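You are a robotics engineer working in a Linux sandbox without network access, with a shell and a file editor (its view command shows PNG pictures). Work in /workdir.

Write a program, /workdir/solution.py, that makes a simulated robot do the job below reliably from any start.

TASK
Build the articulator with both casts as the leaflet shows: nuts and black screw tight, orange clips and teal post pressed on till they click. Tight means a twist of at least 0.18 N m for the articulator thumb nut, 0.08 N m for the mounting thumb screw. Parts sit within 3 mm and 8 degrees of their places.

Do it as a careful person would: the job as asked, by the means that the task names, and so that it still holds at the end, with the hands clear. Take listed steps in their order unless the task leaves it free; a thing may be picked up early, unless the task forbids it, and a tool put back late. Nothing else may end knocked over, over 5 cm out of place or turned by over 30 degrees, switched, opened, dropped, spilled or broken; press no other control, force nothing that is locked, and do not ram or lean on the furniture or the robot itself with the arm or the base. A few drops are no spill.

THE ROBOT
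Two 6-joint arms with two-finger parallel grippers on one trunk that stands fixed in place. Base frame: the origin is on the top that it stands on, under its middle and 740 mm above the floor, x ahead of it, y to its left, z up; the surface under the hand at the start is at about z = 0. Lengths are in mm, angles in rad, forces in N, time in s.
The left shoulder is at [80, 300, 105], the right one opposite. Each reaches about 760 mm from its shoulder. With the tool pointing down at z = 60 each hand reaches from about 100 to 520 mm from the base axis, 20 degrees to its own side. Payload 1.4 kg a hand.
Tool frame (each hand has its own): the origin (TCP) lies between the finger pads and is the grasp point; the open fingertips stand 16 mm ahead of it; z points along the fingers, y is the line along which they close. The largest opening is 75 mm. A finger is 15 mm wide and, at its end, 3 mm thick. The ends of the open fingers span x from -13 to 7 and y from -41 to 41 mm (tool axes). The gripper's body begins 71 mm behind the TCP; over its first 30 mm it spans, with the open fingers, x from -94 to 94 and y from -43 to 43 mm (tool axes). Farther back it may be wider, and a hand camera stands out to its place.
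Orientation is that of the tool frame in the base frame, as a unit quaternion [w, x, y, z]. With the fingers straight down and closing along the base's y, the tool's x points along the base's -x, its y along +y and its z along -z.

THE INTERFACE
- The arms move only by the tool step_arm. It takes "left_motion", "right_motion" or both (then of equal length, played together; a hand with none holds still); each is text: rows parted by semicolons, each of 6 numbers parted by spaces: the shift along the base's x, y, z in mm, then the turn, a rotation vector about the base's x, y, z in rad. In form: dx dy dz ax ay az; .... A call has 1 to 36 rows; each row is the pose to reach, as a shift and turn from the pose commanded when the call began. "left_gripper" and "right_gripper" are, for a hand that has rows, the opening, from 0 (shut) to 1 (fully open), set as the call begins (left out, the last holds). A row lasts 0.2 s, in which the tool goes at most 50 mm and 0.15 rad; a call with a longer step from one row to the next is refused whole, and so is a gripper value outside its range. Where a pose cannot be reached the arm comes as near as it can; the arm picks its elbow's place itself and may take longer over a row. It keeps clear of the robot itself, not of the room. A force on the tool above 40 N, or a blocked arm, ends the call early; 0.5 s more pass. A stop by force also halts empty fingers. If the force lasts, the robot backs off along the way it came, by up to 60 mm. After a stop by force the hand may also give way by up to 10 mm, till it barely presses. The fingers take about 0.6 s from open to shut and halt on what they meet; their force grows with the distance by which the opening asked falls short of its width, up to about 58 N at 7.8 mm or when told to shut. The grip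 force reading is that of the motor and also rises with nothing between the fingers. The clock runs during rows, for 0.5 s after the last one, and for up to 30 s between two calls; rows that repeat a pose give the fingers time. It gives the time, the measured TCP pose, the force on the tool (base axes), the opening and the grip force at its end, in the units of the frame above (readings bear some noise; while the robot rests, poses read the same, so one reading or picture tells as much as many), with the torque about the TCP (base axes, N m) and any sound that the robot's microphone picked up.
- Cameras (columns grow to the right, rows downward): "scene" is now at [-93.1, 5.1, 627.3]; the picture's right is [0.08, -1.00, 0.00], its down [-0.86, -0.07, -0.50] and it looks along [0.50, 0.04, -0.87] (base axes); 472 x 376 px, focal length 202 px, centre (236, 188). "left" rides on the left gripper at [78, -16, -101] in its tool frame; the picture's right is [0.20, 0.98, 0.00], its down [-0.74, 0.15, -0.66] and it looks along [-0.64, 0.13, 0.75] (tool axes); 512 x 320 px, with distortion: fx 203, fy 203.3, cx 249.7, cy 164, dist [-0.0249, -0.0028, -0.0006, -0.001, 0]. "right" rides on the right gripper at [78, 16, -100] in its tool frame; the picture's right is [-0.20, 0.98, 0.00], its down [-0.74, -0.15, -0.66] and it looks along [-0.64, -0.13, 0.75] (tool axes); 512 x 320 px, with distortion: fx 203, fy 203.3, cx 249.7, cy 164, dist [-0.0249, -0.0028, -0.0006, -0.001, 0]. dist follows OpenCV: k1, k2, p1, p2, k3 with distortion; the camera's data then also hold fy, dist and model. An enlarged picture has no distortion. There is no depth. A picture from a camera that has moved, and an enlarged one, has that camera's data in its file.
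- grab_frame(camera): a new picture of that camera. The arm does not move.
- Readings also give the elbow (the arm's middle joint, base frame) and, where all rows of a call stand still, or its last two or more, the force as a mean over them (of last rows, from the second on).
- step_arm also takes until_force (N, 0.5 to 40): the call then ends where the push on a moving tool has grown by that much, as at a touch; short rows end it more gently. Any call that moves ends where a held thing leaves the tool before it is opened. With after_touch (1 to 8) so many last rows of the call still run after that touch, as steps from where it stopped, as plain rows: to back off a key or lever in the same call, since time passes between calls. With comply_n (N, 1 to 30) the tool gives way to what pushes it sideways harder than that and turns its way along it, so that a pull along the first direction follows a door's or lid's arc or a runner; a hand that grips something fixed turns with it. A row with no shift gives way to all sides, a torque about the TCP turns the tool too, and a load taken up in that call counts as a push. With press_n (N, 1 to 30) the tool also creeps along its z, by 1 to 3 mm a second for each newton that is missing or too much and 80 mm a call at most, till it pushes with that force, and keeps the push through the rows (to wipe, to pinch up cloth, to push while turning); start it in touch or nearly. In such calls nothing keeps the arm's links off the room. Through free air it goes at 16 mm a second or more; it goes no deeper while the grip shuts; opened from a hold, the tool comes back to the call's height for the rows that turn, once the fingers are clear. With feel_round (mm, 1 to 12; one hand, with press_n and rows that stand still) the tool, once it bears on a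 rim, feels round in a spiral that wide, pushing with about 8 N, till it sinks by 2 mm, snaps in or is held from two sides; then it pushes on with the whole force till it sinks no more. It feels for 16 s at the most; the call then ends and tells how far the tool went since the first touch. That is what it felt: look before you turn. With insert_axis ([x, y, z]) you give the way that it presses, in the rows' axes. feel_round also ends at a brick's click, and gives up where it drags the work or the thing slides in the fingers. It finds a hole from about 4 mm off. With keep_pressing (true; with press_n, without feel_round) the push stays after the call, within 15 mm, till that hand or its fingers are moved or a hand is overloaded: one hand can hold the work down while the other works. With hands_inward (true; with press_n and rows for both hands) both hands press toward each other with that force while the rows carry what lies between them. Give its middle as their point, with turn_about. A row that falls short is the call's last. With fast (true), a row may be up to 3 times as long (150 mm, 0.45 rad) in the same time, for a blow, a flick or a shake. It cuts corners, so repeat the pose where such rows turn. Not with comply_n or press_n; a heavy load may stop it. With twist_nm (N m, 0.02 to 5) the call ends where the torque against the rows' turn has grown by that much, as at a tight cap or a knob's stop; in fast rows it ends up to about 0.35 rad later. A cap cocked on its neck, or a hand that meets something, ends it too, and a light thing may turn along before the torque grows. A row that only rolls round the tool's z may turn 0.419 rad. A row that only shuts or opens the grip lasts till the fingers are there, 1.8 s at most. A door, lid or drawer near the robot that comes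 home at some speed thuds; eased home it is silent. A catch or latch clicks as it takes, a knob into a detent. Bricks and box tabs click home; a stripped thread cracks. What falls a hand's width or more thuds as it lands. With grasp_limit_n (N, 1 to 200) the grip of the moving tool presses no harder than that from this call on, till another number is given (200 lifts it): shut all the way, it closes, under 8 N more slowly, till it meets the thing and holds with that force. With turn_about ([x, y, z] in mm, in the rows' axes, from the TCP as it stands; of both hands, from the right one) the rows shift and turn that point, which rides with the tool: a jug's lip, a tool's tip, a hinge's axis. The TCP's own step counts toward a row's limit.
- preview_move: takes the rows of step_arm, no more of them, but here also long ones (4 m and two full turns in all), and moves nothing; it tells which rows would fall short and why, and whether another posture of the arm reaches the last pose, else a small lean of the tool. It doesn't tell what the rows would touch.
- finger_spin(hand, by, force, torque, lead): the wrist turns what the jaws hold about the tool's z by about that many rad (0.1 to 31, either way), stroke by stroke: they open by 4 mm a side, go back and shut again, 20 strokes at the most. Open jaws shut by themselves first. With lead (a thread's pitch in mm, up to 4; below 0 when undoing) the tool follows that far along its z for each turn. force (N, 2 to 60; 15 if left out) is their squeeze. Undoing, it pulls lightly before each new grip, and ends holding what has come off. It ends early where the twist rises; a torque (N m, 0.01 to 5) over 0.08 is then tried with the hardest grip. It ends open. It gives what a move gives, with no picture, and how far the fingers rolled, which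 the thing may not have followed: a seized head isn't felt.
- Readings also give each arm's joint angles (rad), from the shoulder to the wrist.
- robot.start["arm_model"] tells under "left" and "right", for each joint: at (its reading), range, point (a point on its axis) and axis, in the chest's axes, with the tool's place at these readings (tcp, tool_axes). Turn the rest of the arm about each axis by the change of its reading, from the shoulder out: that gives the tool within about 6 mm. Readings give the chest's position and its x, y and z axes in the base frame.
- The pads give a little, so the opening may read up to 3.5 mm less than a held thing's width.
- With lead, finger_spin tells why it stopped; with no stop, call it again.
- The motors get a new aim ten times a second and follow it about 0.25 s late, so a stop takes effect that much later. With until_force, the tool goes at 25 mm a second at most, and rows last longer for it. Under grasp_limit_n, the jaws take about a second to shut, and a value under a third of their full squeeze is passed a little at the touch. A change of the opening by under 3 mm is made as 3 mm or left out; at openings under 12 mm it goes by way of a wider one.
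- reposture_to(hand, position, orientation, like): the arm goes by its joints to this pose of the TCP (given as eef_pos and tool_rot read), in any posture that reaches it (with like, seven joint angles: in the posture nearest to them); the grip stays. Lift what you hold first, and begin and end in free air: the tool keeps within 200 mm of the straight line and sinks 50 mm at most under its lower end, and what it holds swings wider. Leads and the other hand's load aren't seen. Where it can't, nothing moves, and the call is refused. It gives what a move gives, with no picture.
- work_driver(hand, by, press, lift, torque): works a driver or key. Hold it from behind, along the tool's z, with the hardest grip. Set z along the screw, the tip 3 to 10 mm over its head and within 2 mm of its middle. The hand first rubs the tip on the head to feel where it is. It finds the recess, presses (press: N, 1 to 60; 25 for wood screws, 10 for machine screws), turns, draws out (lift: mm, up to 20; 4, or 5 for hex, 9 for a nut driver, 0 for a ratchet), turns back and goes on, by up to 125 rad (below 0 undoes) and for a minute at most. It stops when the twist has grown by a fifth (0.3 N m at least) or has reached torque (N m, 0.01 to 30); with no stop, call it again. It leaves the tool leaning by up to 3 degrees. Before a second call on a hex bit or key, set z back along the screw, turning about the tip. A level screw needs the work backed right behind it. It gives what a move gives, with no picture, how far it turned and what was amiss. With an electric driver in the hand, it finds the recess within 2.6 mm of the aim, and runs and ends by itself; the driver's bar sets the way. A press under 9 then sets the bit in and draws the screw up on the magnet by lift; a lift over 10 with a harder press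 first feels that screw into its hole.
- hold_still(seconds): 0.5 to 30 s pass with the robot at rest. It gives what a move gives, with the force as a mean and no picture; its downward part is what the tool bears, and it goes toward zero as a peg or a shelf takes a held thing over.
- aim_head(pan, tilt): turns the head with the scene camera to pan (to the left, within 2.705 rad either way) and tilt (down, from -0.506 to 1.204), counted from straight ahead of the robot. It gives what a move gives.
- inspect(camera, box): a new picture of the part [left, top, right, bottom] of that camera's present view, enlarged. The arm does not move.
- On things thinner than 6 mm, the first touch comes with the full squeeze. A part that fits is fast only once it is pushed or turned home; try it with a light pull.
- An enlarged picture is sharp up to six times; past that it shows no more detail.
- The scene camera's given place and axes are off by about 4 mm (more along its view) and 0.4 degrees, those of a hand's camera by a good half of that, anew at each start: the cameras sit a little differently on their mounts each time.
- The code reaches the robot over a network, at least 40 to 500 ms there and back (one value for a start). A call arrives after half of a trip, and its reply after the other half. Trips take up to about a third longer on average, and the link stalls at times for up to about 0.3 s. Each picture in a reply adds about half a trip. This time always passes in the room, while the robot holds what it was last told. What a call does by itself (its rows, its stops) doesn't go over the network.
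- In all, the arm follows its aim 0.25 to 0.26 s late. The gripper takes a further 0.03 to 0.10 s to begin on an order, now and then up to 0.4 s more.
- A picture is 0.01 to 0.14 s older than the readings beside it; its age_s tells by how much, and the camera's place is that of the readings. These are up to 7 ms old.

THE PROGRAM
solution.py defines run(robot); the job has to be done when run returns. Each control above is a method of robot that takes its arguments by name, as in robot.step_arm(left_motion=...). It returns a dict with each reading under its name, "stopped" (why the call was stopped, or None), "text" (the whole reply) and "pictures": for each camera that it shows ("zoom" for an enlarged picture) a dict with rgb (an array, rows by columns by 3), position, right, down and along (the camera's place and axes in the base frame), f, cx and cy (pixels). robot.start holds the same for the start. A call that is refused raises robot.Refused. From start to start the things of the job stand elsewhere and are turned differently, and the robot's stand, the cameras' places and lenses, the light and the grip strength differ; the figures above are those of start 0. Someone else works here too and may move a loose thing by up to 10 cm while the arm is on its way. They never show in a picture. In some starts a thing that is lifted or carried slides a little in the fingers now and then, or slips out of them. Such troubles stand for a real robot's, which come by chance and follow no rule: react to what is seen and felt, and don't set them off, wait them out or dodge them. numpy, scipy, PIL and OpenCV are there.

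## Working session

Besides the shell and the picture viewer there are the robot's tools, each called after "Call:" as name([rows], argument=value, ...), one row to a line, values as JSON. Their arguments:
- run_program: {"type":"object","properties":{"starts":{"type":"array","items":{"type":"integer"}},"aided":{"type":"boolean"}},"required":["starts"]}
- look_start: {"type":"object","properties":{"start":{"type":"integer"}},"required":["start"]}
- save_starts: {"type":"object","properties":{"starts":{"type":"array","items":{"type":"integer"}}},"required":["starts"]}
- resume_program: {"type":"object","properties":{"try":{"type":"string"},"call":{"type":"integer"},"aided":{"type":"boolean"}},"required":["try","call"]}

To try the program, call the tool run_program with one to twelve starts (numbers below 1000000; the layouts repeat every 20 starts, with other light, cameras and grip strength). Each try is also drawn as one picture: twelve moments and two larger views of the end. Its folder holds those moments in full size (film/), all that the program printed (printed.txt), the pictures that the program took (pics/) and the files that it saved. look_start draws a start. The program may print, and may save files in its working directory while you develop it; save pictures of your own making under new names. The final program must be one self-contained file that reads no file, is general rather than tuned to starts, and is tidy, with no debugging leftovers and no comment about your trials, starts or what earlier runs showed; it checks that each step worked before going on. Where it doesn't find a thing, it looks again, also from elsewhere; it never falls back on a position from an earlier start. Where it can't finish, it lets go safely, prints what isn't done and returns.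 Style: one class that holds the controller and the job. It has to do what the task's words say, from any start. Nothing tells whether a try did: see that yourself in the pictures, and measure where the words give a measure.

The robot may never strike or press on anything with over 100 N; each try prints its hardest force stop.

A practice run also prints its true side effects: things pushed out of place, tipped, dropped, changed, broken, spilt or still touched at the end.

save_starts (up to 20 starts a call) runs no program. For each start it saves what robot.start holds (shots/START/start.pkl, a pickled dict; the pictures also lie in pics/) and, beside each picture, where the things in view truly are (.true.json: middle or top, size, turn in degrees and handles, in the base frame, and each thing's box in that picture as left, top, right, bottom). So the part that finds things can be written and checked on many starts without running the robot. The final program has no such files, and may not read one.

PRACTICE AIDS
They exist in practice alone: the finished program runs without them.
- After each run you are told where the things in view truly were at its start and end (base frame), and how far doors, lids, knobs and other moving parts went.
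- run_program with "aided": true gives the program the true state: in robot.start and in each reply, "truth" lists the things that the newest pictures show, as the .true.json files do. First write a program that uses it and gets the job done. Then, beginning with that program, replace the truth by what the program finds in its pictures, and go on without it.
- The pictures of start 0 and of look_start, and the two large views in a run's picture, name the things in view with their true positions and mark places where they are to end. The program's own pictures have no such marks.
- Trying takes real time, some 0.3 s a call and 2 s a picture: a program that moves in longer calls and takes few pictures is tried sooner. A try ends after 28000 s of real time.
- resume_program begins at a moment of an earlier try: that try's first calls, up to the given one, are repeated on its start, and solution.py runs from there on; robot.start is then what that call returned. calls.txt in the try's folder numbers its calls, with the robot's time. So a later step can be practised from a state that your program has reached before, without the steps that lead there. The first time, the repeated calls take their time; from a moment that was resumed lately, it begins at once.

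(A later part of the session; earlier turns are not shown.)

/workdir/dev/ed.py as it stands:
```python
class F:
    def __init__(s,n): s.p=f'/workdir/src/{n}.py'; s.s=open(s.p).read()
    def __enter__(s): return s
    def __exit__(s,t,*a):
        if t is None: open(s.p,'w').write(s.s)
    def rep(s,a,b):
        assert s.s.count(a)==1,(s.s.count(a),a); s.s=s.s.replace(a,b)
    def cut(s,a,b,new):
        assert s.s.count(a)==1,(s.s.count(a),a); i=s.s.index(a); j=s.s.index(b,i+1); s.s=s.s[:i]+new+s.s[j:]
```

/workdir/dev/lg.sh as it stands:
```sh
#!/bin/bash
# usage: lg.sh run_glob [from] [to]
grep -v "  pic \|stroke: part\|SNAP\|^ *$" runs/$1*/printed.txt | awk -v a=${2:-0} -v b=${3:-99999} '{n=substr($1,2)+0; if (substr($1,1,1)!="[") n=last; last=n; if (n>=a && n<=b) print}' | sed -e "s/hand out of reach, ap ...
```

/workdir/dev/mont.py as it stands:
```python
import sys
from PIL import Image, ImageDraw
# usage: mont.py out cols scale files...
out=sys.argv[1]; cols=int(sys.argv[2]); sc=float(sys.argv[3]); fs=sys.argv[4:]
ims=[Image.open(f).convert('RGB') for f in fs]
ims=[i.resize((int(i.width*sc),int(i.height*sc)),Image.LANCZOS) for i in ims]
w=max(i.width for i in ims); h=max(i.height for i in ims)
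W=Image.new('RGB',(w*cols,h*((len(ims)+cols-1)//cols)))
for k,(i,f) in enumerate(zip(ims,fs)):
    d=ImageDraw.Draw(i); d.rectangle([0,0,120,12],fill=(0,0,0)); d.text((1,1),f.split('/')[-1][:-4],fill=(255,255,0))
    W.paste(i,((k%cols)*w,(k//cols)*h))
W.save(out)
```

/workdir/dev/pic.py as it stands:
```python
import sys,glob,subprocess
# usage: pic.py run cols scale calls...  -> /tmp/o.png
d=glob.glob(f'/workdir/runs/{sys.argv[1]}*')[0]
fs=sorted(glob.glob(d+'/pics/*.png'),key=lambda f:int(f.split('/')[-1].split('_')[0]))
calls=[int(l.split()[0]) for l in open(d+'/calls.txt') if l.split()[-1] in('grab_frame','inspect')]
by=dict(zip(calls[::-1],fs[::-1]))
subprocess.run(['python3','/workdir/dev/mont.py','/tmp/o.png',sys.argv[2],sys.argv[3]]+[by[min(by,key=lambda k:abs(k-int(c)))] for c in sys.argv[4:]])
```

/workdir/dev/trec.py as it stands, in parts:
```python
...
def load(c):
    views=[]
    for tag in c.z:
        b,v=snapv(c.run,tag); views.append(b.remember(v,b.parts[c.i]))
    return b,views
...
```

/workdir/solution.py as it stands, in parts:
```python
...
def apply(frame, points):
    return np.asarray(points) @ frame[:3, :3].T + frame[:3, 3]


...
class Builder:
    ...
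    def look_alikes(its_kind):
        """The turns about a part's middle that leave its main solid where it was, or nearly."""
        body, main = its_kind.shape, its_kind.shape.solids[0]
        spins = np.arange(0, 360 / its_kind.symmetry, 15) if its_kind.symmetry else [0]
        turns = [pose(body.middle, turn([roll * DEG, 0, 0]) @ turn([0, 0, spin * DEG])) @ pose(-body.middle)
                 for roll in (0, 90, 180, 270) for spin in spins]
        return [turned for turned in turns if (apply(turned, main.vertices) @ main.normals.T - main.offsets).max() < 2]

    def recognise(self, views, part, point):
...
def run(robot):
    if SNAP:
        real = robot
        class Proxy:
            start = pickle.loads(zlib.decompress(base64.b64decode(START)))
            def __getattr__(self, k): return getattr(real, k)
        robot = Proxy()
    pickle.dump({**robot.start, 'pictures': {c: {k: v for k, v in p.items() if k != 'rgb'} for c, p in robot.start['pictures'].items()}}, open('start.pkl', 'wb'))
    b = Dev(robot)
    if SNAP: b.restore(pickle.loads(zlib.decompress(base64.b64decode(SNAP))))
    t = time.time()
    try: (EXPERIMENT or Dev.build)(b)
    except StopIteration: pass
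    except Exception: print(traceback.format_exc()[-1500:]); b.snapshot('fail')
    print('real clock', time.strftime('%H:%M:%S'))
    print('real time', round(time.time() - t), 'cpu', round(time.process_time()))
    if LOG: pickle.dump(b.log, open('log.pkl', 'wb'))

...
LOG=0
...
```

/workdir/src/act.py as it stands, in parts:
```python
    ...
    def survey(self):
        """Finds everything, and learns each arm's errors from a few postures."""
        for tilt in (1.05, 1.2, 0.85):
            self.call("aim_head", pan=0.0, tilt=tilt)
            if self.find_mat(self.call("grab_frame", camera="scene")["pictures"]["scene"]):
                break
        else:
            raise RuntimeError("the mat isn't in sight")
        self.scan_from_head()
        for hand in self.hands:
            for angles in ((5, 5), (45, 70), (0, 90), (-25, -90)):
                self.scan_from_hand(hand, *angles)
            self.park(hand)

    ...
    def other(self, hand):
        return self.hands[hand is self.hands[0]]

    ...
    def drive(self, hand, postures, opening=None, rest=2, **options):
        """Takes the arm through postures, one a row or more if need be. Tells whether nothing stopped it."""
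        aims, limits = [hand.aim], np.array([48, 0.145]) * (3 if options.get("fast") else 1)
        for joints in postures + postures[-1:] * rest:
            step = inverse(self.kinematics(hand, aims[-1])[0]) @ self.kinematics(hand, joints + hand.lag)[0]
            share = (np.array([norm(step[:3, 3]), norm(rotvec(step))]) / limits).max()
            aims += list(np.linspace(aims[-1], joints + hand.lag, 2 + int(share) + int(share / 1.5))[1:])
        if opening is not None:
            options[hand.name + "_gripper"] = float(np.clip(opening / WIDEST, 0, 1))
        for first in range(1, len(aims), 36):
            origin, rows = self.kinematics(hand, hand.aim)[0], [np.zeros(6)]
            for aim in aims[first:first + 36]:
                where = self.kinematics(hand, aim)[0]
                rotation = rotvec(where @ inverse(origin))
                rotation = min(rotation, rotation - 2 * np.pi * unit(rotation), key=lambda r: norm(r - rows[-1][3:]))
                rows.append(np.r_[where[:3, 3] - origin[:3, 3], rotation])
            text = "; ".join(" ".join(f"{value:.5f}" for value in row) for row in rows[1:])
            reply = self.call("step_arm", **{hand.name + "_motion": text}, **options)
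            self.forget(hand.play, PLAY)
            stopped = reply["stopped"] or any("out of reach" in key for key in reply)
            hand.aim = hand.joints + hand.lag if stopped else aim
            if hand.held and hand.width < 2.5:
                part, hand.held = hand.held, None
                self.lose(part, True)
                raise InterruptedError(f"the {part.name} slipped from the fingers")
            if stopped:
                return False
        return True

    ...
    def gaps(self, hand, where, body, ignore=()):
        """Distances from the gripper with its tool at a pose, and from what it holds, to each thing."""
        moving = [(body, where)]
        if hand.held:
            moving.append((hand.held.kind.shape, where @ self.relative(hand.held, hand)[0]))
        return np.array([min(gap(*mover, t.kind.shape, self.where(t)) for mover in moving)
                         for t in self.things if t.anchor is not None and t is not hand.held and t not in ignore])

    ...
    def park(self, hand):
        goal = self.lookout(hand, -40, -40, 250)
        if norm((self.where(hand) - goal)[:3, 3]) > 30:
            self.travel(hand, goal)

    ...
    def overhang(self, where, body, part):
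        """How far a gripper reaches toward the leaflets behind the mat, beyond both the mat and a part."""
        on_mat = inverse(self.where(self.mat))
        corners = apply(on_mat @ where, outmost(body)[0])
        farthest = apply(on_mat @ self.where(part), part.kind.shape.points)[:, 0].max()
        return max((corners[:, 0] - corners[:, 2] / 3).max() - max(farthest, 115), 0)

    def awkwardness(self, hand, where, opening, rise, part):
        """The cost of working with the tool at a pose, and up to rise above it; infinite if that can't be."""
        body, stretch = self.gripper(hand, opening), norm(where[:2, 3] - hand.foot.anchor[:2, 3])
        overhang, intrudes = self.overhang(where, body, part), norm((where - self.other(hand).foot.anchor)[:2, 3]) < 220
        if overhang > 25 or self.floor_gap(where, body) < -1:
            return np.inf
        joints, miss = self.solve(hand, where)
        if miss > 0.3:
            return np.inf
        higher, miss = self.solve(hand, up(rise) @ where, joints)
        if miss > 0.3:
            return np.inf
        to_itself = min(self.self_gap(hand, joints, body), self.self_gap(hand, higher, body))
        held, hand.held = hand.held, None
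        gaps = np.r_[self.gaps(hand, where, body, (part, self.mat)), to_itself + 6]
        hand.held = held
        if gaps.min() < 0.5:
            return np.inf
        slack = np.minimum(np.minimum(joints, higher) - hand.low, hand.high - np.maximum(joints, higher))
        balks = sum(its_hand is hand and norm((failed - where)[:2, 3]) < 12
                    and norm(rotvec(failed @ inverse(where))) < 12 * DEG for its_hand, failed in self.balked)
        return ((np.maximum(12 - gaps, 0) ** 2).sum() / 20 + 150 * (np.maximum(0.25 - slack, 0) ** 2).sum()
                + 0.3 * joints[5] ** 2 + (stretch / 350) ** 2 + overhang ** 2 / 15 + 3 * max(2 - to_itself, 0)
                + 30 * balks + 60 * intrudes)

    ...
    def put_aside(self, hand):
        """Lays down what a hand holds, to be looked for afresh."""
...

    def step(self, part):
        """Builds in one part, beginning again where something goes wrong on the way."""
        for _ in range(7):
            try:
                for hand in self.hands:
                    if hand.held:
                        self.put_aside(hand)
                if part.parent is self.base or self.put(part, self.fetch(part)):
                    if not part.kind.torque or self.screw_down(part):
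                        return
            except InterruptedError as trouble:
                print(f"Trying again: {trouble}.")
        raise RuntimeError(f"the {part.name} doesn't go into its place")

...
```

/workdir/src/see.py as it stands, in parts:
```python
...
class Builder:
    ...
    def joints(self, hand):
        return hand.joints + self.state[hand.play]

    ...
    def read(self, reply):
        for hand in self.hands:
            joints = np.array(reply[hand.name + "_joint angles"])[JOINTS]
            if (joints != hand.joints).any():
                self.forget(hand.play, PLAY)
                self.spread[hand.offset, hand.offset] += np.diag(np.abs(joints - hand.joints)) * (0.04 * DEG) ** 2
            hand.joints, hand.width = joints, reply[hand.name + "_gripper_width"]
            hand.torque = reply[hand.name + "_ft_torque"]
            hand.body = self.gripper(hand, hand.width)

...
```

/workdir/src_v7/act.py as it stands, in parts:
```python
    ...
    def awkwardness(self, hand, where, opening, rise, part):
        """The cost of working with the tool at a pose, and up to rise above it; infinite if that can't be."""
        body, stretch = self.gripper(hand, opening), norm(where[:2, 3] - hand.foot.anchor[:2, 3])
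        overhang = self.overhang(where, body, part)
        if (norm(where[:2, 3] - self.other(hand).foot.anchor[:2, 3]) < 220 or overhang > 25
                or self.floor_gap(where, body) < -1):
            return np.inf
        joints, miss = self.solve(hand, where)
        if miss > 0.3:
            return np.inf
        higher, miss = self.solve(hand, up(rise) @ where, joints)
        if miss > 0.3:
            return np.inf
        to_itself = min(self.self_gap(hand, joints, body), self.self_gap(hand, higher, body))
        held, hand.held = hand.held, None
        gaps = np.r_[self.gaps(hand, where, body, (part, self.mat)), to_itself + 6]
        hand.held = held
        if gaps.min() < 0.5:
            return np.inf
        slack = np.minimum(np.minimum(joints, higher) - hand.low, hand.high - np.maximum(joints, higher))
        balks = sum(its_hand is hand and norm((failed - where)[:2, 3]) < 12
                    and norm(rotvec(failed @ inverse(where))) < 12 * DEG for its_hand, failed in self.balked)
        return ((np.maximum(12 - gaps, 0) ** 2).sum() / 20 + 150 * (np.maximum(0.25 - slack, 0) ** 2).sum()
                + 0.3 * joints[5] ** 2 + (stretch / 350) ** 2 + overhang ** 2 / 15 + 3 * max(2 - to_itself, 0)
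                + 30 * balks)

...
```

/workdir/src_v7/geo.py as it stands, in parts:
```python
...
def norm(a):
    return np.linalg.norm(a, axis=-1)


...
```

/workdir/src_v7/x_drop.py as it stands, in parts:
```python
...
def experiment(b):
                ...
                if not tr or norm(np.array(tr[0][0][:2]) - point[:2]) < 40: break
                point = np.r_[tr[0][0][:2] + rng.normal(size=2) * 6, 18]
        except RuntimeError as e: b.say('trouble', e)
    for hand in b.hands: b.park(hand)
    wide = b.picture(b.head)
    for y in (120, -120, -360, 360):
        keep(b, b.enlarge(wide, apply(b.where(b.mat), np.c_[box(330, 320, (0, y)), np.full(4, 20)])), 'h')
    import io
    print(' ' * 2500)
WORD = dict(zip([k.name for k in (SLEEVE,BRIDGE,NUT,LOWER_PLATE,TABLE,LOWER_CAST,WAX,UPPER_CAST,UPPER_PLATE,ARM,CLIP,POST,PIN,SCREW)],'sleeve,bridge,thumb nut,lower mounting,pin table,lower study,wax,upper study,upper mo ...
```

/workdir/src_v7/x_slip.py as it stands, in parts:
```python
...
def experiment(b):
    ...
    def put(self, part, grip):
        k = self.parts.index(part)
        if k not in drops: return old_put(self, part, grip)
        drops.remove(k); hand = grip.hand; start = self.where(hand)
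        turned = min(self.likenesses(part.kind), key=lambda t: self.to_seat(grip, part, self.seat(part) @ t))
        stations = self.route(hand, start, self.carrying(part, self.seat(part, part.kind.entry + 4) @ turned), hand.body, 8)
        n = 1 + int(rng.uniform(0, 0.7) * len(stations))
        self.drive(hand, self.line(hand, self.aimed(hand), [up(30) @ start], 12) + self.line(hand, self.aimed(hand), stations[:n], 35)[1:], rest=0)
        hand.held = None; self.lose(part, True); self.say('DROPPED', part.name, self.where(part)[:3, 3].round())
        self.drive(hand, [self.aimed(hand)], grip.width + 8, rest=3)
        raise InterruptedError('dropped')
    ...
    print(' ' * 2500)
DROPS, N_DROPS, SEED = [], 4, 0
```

```bash
cd /workdir && W=330 dev/lg.sh 041_start33 436 470 | grep -v misfit; W=330 dev/lg.sh 041_start37 455 530 | grep -v misfit
```

```text
[444 907s] placed pin table (7) [-62.2 -0.12 14.57 -0.08 -0.62 30.05] base [239.24 84.4 8.04 -0.01 -0.05 -0.3 ]
[444 907s] grip lower cast (8) right yaw 90 tilt 5 cost 20.3 1.2s take seat
[450 922s] step_arm {'right OOR': "row 5 (row 5: the arm would meet the robot's body; short by 3.0 mm and 0.0 rad)"}
[453 928s] found lower cast (8) [ 188.3 -310.6 8. 0. 0. -0.2]
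[453 928s] grip lower cast (8) right yaw 90 tilt 20 cost 29.1 1.2s take seat
[453 928s] grip lower cast (8) right yaw -60 tilt 0 cost 4.4 0.9s take 
[453 928s] grip lower cast (8) left yaw 0 tilt 20 cost 2.9 0.7s seat
[453 928s] changeover 10.9 [234.02 -50.43 8. 0. 0. 29.89]
[464 954s] grasp True 58.0 tool miss [-0.55 -0.73 -0.19] at [ 188.7 -310.6 8.1 -0.2 -0.2 0.1]
[459 973s] placed pin table (7) [-62.06 0.03 14.38 -0.58 0.29 165.11] base [228.8 79.77 8.01 0.01 -0.03 -0.25]
[459 973s] no grip lower cast (8) 1.1s
[459 973s] grip lower cast (8) right yaw -90 tilt 5 cost 20.3 1.1s take 
[459 973s] grip lower cast (8) left yaw 0 tilt 20 cost 2.9 0.6s seat
[459 973s] changeover 25.7 [ 188.18 -55.34 8. -0. 0. -120.35]
[462 993s] step_arm {'right OOR': "row 26 (row 26: the arm would meet the robot's body; short by 4.0 mm and 0.017 rad)"}
[464 998s] step_arm {'right OOR': "row 13 (row 13: the arm would meet the robot's body; short by 3.0 mm and 0.017 rad)"}
[466 1003s] step_arm {'right OOR': "row 13 (row 13: the arm would meet the robot's body; short by 3.0 mm and 0.0 rad)"}
Trying again: the right arm was stopped on its way.
[466 1003s] no grip lower cast (8) 1.1s
[466 1003s] grip lower cast (8) right yaw -60 tilt 0 cost 23.2 1.1s take 
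[466 1003s] grip lower cast (8) left yaw 0 tilt 20 cost 2.9 0.6s seat
[466 1003s] changeover 29.4 [ 188.18 -55.34 8. -0. 0. -120.35]
[477 1022s] grasp True 58.1 tool miss [-0.47 -1.09 -0.7 ] at [ 176.7 -316. 8.1 -0.2 -0.2 -0.3]
[486 1044s] grip lower cast (8) left yaw -120 tilt 20 cost 4.3 0.8s take seat
[500 1081s] grasp True 58.1 tool miss [ 0.13 -0.04 -3.22] at [ 188.4 -53.9 7.9 0.3 -0.1 -119.9]
[518 1108s] placed lower cast (8) [-1.98 0.16 24.16 0.29 -0.18 0.07] base [229.04 79.71 8.02 0. -0.03 -0.43]
[518 1108s] grip wax bite (9) right yaw 90 tilt 0 cost 17.3 0.6s take seat
[522 1130s] step_arm {'right OOR': "row 17 (row 17: the arm would meet the robot's body; short by 3.0 mm and 0.017 rad)"}
[528 1141s] found wax bite (9) [ 244.2 -409.3 8. 0. -0. 1.1]
[528 1141s] grip wax bite (9) right yaw 1 tilt 15 cost 3.7 0.4s take seat
```

View /workdir/runs/041_start30/film.png

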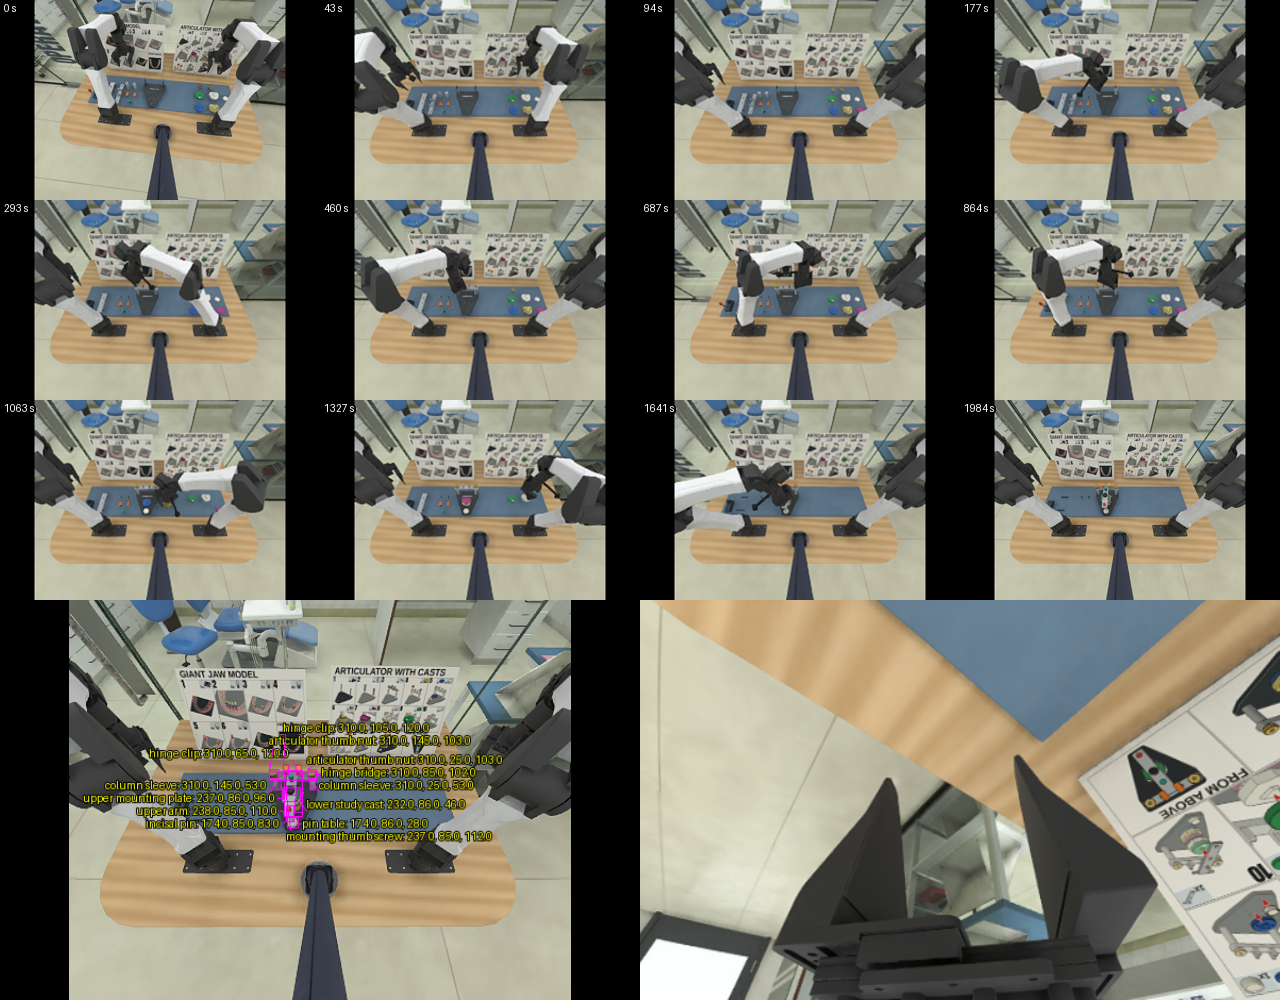

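```bash
cd /workdir && W=170 dev/lg.sh 041_start30 515 575 | grep -v "misfit\|grip "; W=170 dev/lg.sh 041_start35 590 625 | grep -v "misfit\|grip ";  W=130 dev/lg.sh 041_start34 140 200
```

```text
[515 1014s] found lower cast (8) [ 180.9 -311.4 8. -0. -0. 0.1]
[515 1014s] changeover 9.0 [225.07 -50.78 8. -0. -0. 30.19]
[526 1036s] grasp True 57.9 tool miss [-0.34 -1.09 -0.29] at [ 181.8 -311.4 8.1 -0.3 -0.2 0.7]
[545 1068s] grasp True 58.2 tool miss [-0.88 -0.07 -1.65] at [224.8 -51. 7.8 -0.3 -0.2 31.9]
[547 1073s] step_arm {'stopped': 'stopped in row 5 (right hand): the held thing left the tool'}
Trying again: the lower cast (8) slipped from the fingers.
[548 1077s] SEARCH lower cast (8)
[559 1108s] RECOGNISE lower cast (8) 3 [224. 84.] score 0.57 share 0.15 [192. 101. 140.] lean 51
[597 1242s] grasp True 29.9 tool miss [-0.2 0.03 -0.44] at [238.1 385.7 15.2 0.3 0. -0. ]
[598 1245s] step_arm {'stopped': 'stopped in row 5 (left hand): the held thing left the tool'}
Trying again: the upper arm (12) slipped from the fingers.
[598 1245s] SEARCH upper arm (12)
[608 1271s] RECOGNISE upper arm (12) 3 [239. 386.] score 0.74 share 0.99 [237. 385. 23.] lean 4
[620 1294s] grasp True 29.9 tool miss [0.09 0.11 0.04] at [235.2 385.5 15.4 0.6 0.1 -0.9]
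[142 307s] grasp True 26.0 tool miss [ 0.38 0.19 -2.37] at [ 343.6 -242.1 8.1 -0. -0.1 0.6]
[146 318s] misfit 1.76 [ 0.3 -1.7 9.5] [ 0.3 0.1 -0.3]
[149 322s] misfit 1.43 [ 0.1 1.4 12.8] [ 0.3 0.1 -0.2]
[152 327s] misfit 0.74 [-0.6 -0.1 8.4] [-0. 0.8 0.2]
[155 331s] misfit 1.52 [-0.9 1.1 13.4] [ 0.3 -0.2 -0.2]
[158 335s] misfit 0.92 [-0.4 0.8 15.5] [ 0.1 -0.1 -0.1]
[161 340s] misfit 1.59 [-1. 1. 9.8] [ 0.3 -1.1 -0.3]
[161 340s] WIGGLE 1.5
[164 346s] misfit 1.94 [-0.8 1.4 9.9] [ 0.2 -2. -0.1]
[164 346s] WIGGLE 2.5
[167 353s] misfit 2.43 [-0.2 2.1 10. ] [ 0.4 -2. -0.2]
[170 356s] misfit 1.57 [-1.5 -0.3 13.1] [-0.2 0.2 -0.1]
[173 360s] misfit 1.39 [-0.7 1.1 12.1] [0.1 0.6 0.5]
[176 364s] misfit 1.04 [ 0.2 0.9 14.6] [ 0.4 0.1 -0.1]
[179 369s] misfit 0.54 [-0.1 0.3 9.9] [ 0.6 -1.1 -0.1]
[179 369s] WIGGLE 1.5
[182 376s] misfit 1.11 [0.2 0.8 9.9] [ 0.4 -1.8 -0.2]
[182 376s] WIGGLE 2.5
[185 382s] misfit 2.23 [0.9 1.6 9.9] [ 0.4 -2.3 -0.1]
[188 386s] misfit 0.25 [ 0. -0.1 14.5] [-0.1 -0.5 0. ]
[191 390s] misfit 1.13 [-0.7 -0.9 0.2] [ 0. -0.1 0. ]
[195 396s] misfit 1.31 [-0.8 -1. 0.3] [ 0.3 -0. 0.4]
[195 396s] placed thumb nut (4) [73.25 58.99 95.77 0.28 0.1 45.36] base [236.45 83.48 8.02 -0.02 -0.04 -0.05]
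[195 396s] stroke left 88 -152
```

```bash
cd /workdir && W=170 dev/lg.sh 041_start30 545 610 | grep -v "misfit"; awk '$1>=543 && $1<=551' runs/041_start30/calls.txt | tr '\n' ';'; python3 dev/pic.py 041_start30 3 0.9 545 551 555 559 562 566
```

```text
[545 1068s] grasp True 58.2 tool miss [-0.88 -0.07 -1.65] at [224.8 -51. 7.8 -0.3 -0.2 31.9]
[547 1073s] step_arm {'stopped': 'stopped in row 5 (right hand): the held thing left the tool'}
Trying again: the lower cast (8) slipped from the fingers.
[548 1077s] SEARCH lower cast (8)
[559 1108s] RECOGNISE lower cast (8) 3 [224. 84.] score 0.57 share 0.15 [192. 101. 140.] lean 51
[599 1218s] RECOGNISE lower cast (8) 3 [248 0] score 0.68 share 0.95 [242. -18. 22.] lean 1
[601 1218s] grip lower cast (8) right yaw 69 tilt 30 cost 8.9 0.8s take seat
543 1067.7 s step_arm;544 1067.8 s grab_frame;545 1068.1 s inspect;546 1070.1 s step_arm;547 1072.8 s step_arm;548 1076.9 s step_arm;549 1078.8 s step_arm;550 1086.4 s step_arm;551 1093.2 s step_arm;
```

View /tmp/o.png

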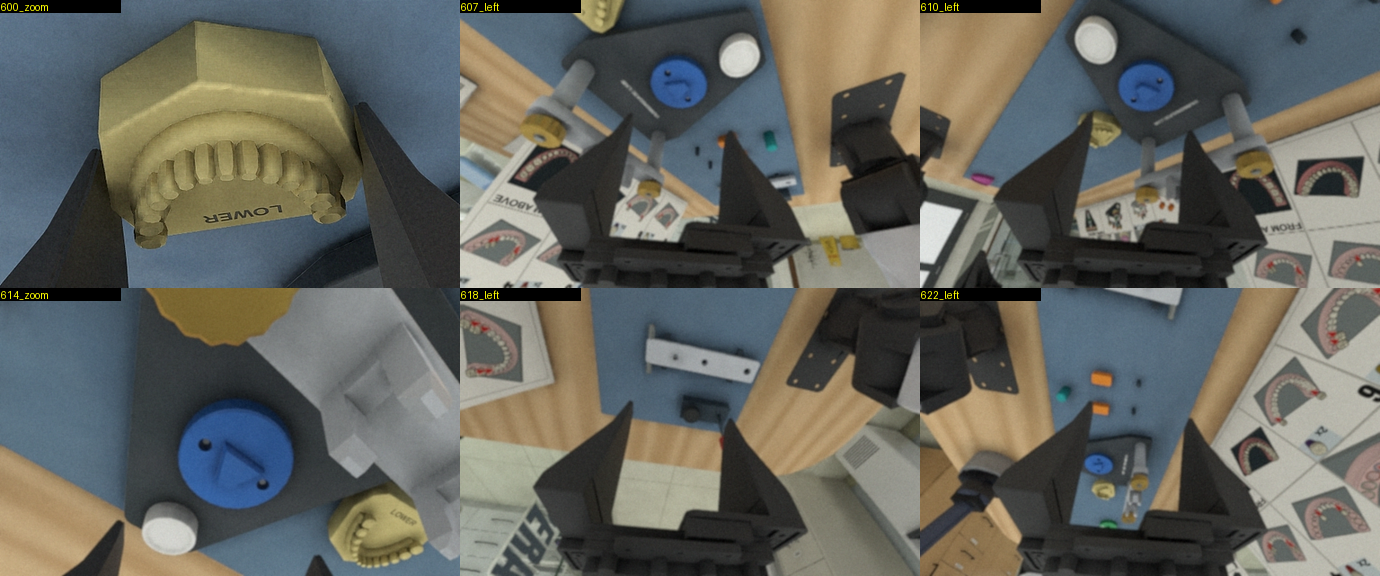

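```bash
cd /workdir && grep -h -A2 "left the tool" runs/*/printed.txt | grep -v "  pic " | cut -c1-140 | awk '/left the tool/{printf "\n%s", substr($0,1,12) " " $0 ~ /row/ ? substr($0,1,70) : $0; next} {printf " | %s", substr($0,1,50)}' | head -40
```

```text
[198 421s] step_arm {'stopped': 'stopped in row 17 (left hand): the he | [201 425s]   roll: part z 87.8 tool off [ 0.5  2.3 | [203 429s]     twist 0.22 -0.02 J6 105.5 26.8 | --
[218 443s] step_arm {'stopped': 'stopped in row 1 (left hand): the hel | [218 443s]     twist 0.05 -0.09 J6 49.7 0.0 | [220 446s]   roll: part z 87.8 tool off [14.8  6.1 | --
[224 454s] step_arm {'stopped': 'stopped in row 16 (left hand): the he | [227 458s]   roll: part z 87.5 tool off [ 3.1  1.1 | [229 462s]     twist 0.25 0.1 J6 107.3 24.9 | --
[185 440s] step_arm {'stopped': 'stopped in row 21 (left hand): the he | [188 445s]   roll: part z 87.6 tool off [4.8 4.8 1 | --
[198 458s] step_arm {'stopped': 'stopped in row 1 (left hand): the hel | [198 458s]     twist 0.01 -0.07 J6 73.0 0.0 | [200 462s]   roll: part z 87.6 tool off [12.4 12.2 | --
[202 469s] step_arm {'stopped': 'stopped in row 13 (left hand): the he | [205 473s]   roll: part z 87.6 tool off [-4.4  1.6 | --
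[228 500s] step_arm {'stopped': 'stopped in row 1 (left hand): the hel | [228 500s]     twist 0.04 -0.13 J6 54.1 0.0 | [230 503s]   roll: part z 87.6 tool off [12.2 11.3 | --
[232 510s] step_arm {'stopped': 'stopped in row 14 (left hand): the he | [235 514s]   roll: part z 87.8 tool off [0.  0.3 0 | --
[261 544s] step_arm {'stopped': 'stopped in row 1 (left hand): the hel | [261 544s]     twist 0.01 -0.12 J6 52.8 0.0 | [263 548s]   roll: part z 87.8 tool off [11.7 11.5 | --
[265 554s] step_arm {'stopped': 'stopped in row 14 (left hand): the he | [268 558s]   roll: part z 87.9 tool off [ 3.2 -0.4 | --
[291 586s] step_arm {'stopped': 'stopped in row 1 (left hand): the hel | [291 586s]     twist -0.01 -0.11 J6 53.0 0.0 | [293 589s]   roll: part z 87.9 tool off [13.8  7.9 | --
[295 598s] step_arm {'stopped': 'stopped in row 13 (left hand): the he | [298 601s]   roll: part z 87.7 tool off [-3.9  2.7 | --
[309 616s] step_arm {'stopped': 'stopped in row 1 (left hand): the hel | [309 616s]     twist -0.02 -0.17 J6 70.8 0.0 | [311 620s]   roll: part z 87.7 tool off [ 5.4 17.8 | --
[313 628s] step_arm {'stopped': 'stopped in row 15 (left hand): the he | [316 631s]   roll: part z 87.6 tool off [0.5 5.5 1 | --
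[320 639s] step_arm {'stopped': 'stopped in row 1 (left hand): the hel | [320 639s]     twist -0.02 -0.22 J6 95.0 0.0 | [322 642s]   roll: part z 87.6 tool off [-3.2 19.6 | --
[324 650s] step_arm {'stopped': 'stopped in row 17 (left hand): the he | [327 654s]   roll: part z 87.6 tool off [ 7.  -3.5 | --
[736 1266s] step_arm {'stopped': 'stopped in row 13 (left hand): the h | [739 1269s]   roll: part z 87.6 tool off [0.  3.4  | [741 1274s]     twist 0.03 -0.4 J6 101.0 25.2 | --
[745 1279s] step_arm {'stopped': 'stopped in row 1 (left hand): the he | [745 1279s]     twist 0.02 -0.42 J6 74.6 0.0 | [747 1282s]   roll: part z 87.6 tool off [ 7.  10. | --
[751 1290s] step_arm {'stopped': 'stopped in row 12 (left hand): the h | [754 1293s]   roll: part z 87.5 tool off [ 8.6  4.
[756 1298s] step_arm {'stopped': 'stopped in row 2 (left hand): the he | [756 1298s]     twist 0.1 -0.51 J6 102.5 0.0 | [758 1301s]   roll: part z 87.5 tool off [ 0.2 14. | --
[762 1310s] step_arm {'stopped': 'stopped in row 12 (left hand): the h | --
[766 1316s] step_arm {'stopped': 'stopped in row 4 (left hand): the he | [767 1318s]     twist 0.04 -0.53 J6 102.0 0.0 | [768 1319s]     twist 0.1 -0.52 J6 91.6 0.0 | --
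[779 1338s] step_arm {'stopped': 'stopped in row 13 (left hand): the h | [782 1341s]   roll: part z 86.6 tool off [5.1 4.7  | [784 1346s]     twist 0.04 -0.74 J6 98.5 0.0 | --
[796 1368s] step_arm {'stopped': 'stopped in row 8 (left hand): the he | Giving up: the thumb nut (5) doesn't get tight. | [799 1371s] SNAP end | --
[258 492s] step_arm {'stopped': 'stopped in row 16 (left hand): the he | [261 495s]   roll: part z 87.5 tool off [1.2 0.9 0 | [263 499s]     twist 0.4 0.15 J6 112.4 26.4 | --
[375 720s] step_arm {'stopped': 'stopped in row 13 (left hand): the he | [378 723s]   roll: part z 87.7 tool off [ 1.7  0.5 | [380 726s]     twist 0.49 0.13 J6 112.9 25.1 | --
[417 763s] step_arm {'stopped': 'stopped in row 13 (left hand): the he | [419 766s] REFIT base False mat:87 bas:14 sle1:100 | --
[440 802s] step_arm {'stopped': 'stopped in row 14 (left hand): the he | [443 806s]   roll: part z 87.7 tool off [28.3  4.9 | [445 809s]     twist 0.02 -0.07 J6 111.2 0.0 | --
[464 841s] step_arm {'stopped': 'stopped in row 14 (left hand): the he | [467 845s]   roll: part z 87.7 tool off [28.3  4.7 | [469 848s]     twist 0.0 -0.18 J6 108.9 0.0 | --
[403 907s] step_arm {'stopped': 'stopped in row 7 (right hand): the he | [404 912s] PUT ASIDE lower plate (6) 0.0 | [408 920s] SEARCH lower plate (6) | --
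[535 1201s] step_arm {'stopped': 'stopped in row 5 (right hand): the h | [536 1207s] PUT ASIDE upper plate (11) 0.0 | [540 1215s] SEARCH upper plate (11) | --
[761 1395s] step_arm {'stopped': 'stopped in row 22 (left hand): the h | [763 1403s] PUT ASIDE incisal pin (16) 0.0 | [767 1410s] SEARCH incisal pin (16) | --
[222 419s] step_arm {'stopped': 'stopped in row 7 (left hand): the hel | [228 426s] DROP sleeve (2) [295. 249.  91.] [([286 | real clock 04:15:08 | --
[232 151s] step_arm {'stopped': 'stopped in row 5 (left hand): the hel | [232 151s] plan left [np.float64(3.4), np.float64( | [241 173s] DROP upper arm (12) [250. 332.  78.] [( | --
[761 1395s] step_arm {'stopped': 'stopped in row 22 (left hand): the h | Trying again: the incisal pin (16) slipped from th | [761 1395s] SEARCH incisal pin (16) | --
[1091 2060s] step_arm {'stopped': 'stopped in row 36 (left hand): the  | Trying again: the incisal pin (16) slipped from th | [1091 2060s] SEARCH incisal pin (16) | --
[824 1557s] step_arm {'stopped': 'stopped in row 10 (left hand): the h | Trying again: the incisal pin (16) slipped from th | [824 1557s] SEARCH incisal pin (16) | --
[853 1625s] step_arm {'stopped': 'stopped in row 3 (left hand): the he | Trying again: the incisal pin (16) slipped from th | [853 1625s] SEARCH incisal pin (16) | --
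[503 963s] step_arm {'stopped': 'stopped in row 6 (right hand): the he | Trying again: the lower cast (8) slipped from the  | [504 969s] SEARCH lower cast (8) | --
```

```bash
cd /workdir && python3 - <<'E'
exec(open('dev/ed.py').read())
with F('act') as f:
    f.rep('''            if hand.held and hand.width < 2.5:
''','''            if hand.held and (hand.width < 2.5 or "left the tool" in str(reply["stopped"])):
''')
    f.rep("+ 3 * max(2 - to_itself, 0)","+ 6 * max(2 - to_itself, 0)")
    f.rep('''        overhang, intrudes = self.overhang(where, body, part), norm((where - self.other(hand).foot.anchor)[:2, 3]) < 220
''','''        overhang = self.overhang(where, body, part)
''')
    f.rep('''        return ((np.maximum(12 - gaps, 0)''','''        intrudes = norm((where - self.other(hand).foot.anchor)[:2, 3]) < 220
        return ((np.maximum(12 - gaps, 0)''')
    f.rep('''    def step(self, part):
''','''    def empty(self, hand):
        """Lays down what a hand carries, or lets go of what it only clasps."""
        if hand.held:
            self.put_aside(hand)
        elif hand.squeeze > 5:
            self.drive(hand, [self.joints(hand)], hand.width + 10, rest=3)

    def step(self, part):
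''')
    f.rep('''                for hand in self.hands:
                    if hand.held:
                        self.put_aside(hand)
''','''                for hand in self.hands:
                    self.empty(hand)
''')
    f.rep('''            except InterruptedError as trouble:
                print(f"Trying''','''            except (InterruptedError, self.robot.Refused) as trouble:
                print(f"Trying''')
    f.rep('''                if hand.held:
                    self.put_aside(hand)
                self.park(hand)''','''                self.empty(hand)
                self.park(hand)''')
with F('see') as f:
    f.rep('''            hand.torque = reply[hand.name + "_ft_torque"]
''','''            hand.torque, hand.squeeze = reply[hand.name + "_ft_torque"], reply[hand.name + "_grip_force"]
''')
E
awk 'length>118{print FILENAME":"FNR": "length}' src/{geo,kit,see,act,end}.py; cat src/end.py; python3 - <<'E'
import pickle,glob
for f in glob.glob('/workdir/runs/*/log.pkl')[-3:]:
    L=pickle.load(open(f,'rb')); print(f,len(L)); print([(l[2]['left_gripper_width'],l[2]['left_grip_force']) for l in L if l[0]=='step_arm'][:40])
E
```

```text
src/see.py:581: 119


def run(robot):
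    Builder(robot).build()
/workdir/runs/006_start1/log.pkl 109
[(75.0, 0.0), (75.0, 0.0), (75.0, 0.1), (75.0, 0.1), (75.0, 0.0), (75.0, 0.1), (75.0, 0.0), (75.0, 0.0), (75.0, 0.1), (75.0, 0.1), (75.0, 0.1), (75.0, 0.1), (75.0, 0.0), (75.0, 0.1), (75.0, 0.1), (75.0, 0.1), (75.0, 0.2), (75.0, 0.1), (75.0, 0.1), (75.0, 0.1), (75.0, 0.0), (75.0, 0.0), (75.0, 0.0), (75.0, 0.1), (75.0, 0.1), (75.0, 0.0), (75.0, 0.1), (75.0, 0.0), (75.0, 0.1), (75.0, 0.0), (75.0, 0.1), (75.0, 0.1), (75.0, 0.1), (75.0, 0.1), (75.0, 0.1), (75.0, 0.0), (75.0, 0.1), (75.0, 0.1), (75.0, 0.1), (75.0, 0.2)]
/workdir/runs/004_start0/log.pkl 36
[(75.1, 0.0), (75.1, 0.0), (75.1, 0.1), (75.1, 0.1), (75.1, 0.1), (75.1, 0.1), (75.1, 0.1), (75.1, 0.0), (75.1, 0.1), (75.1, 0.2), (75.1, 0.0), (75.1, 0.1), (75.1, 0.0), (75.1, 0.1), (75.1, 0.0), (75.1, 0.0), (75.1, 0.0), (75.1, 0.0)]
/workdir/runs/005_start0/log.pkl 242
[(75.1, 0.1), (75.1, 0.0), (75.1, 0.2), (75.1, 0.0), (75.1, 0.0), (75.1, 0.0), (75.1, 0.2), (75.1, 0.1), (75.1, 0.1), (75.1, 0.0), (75.1, 0.0), (75.1, 0.0), (75.1, 0.0), (75.1, 0.1), (75.1, 0.0), (75.1, 0.0), (75.1, 0.0), (75.1, 0.1), (75.1, 0.1), (75.1, 0.1), (75.1, 0.0), (75.1, 0.0), (75.1, 0.0), (75.1, 0.1), (75.1, 0.1), (75.1, 0.1), (75.1, 0.2), (75.1, 0.1), (75.1, 0.1), (75.1, 0.1), (75.1, 0.1), (75.1, 0.1), (75.1, 0.0), (75.1, 0.0), (75.1, 0.1), (75.1, 0.0), (75.1, 0.0), (75.1, 0.1), (75.1, 0.0), (75.1, 0.0)]
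```

```bash
cd /workdir && python3 - <<'E'
exec(open('dev/ed.py').read())
with F('see') as f:
    f.rep('''        return [turned for turned in turns if (apply(turned, main.vertices) @ main.normals.T - main.offsets).max() < 2]
''','''        return [each for each in turns if (apply(each, main.vertices) @ main.normals.T - main.offsets).max() < 2]
''')
with F('wrap') as f:
    f.rep("    if LOG: pickle.dump","    print(' ' * 2500); print('done', b.done)\n    if LOG: pickle.dump")
with F('x_slip') as f:
    f.rep("rng.uniform(0, 0.7)","rng.uniform(0, 0.4)")
    f.rep("    print(' ' * 2500)\n","")
    f.rep("[], 4, 0","[], 7, 1")
E
python3 dev/make.py --exp x_slip || python3 dev/make.py --exp slip; tail -5 solution.py
```

```text
    Dev.put, Dev.examine = put, ex
    b.build()
DROPS, N_DROPS, SEED = [], 7, 1

EXPERIMENT=experiment
```

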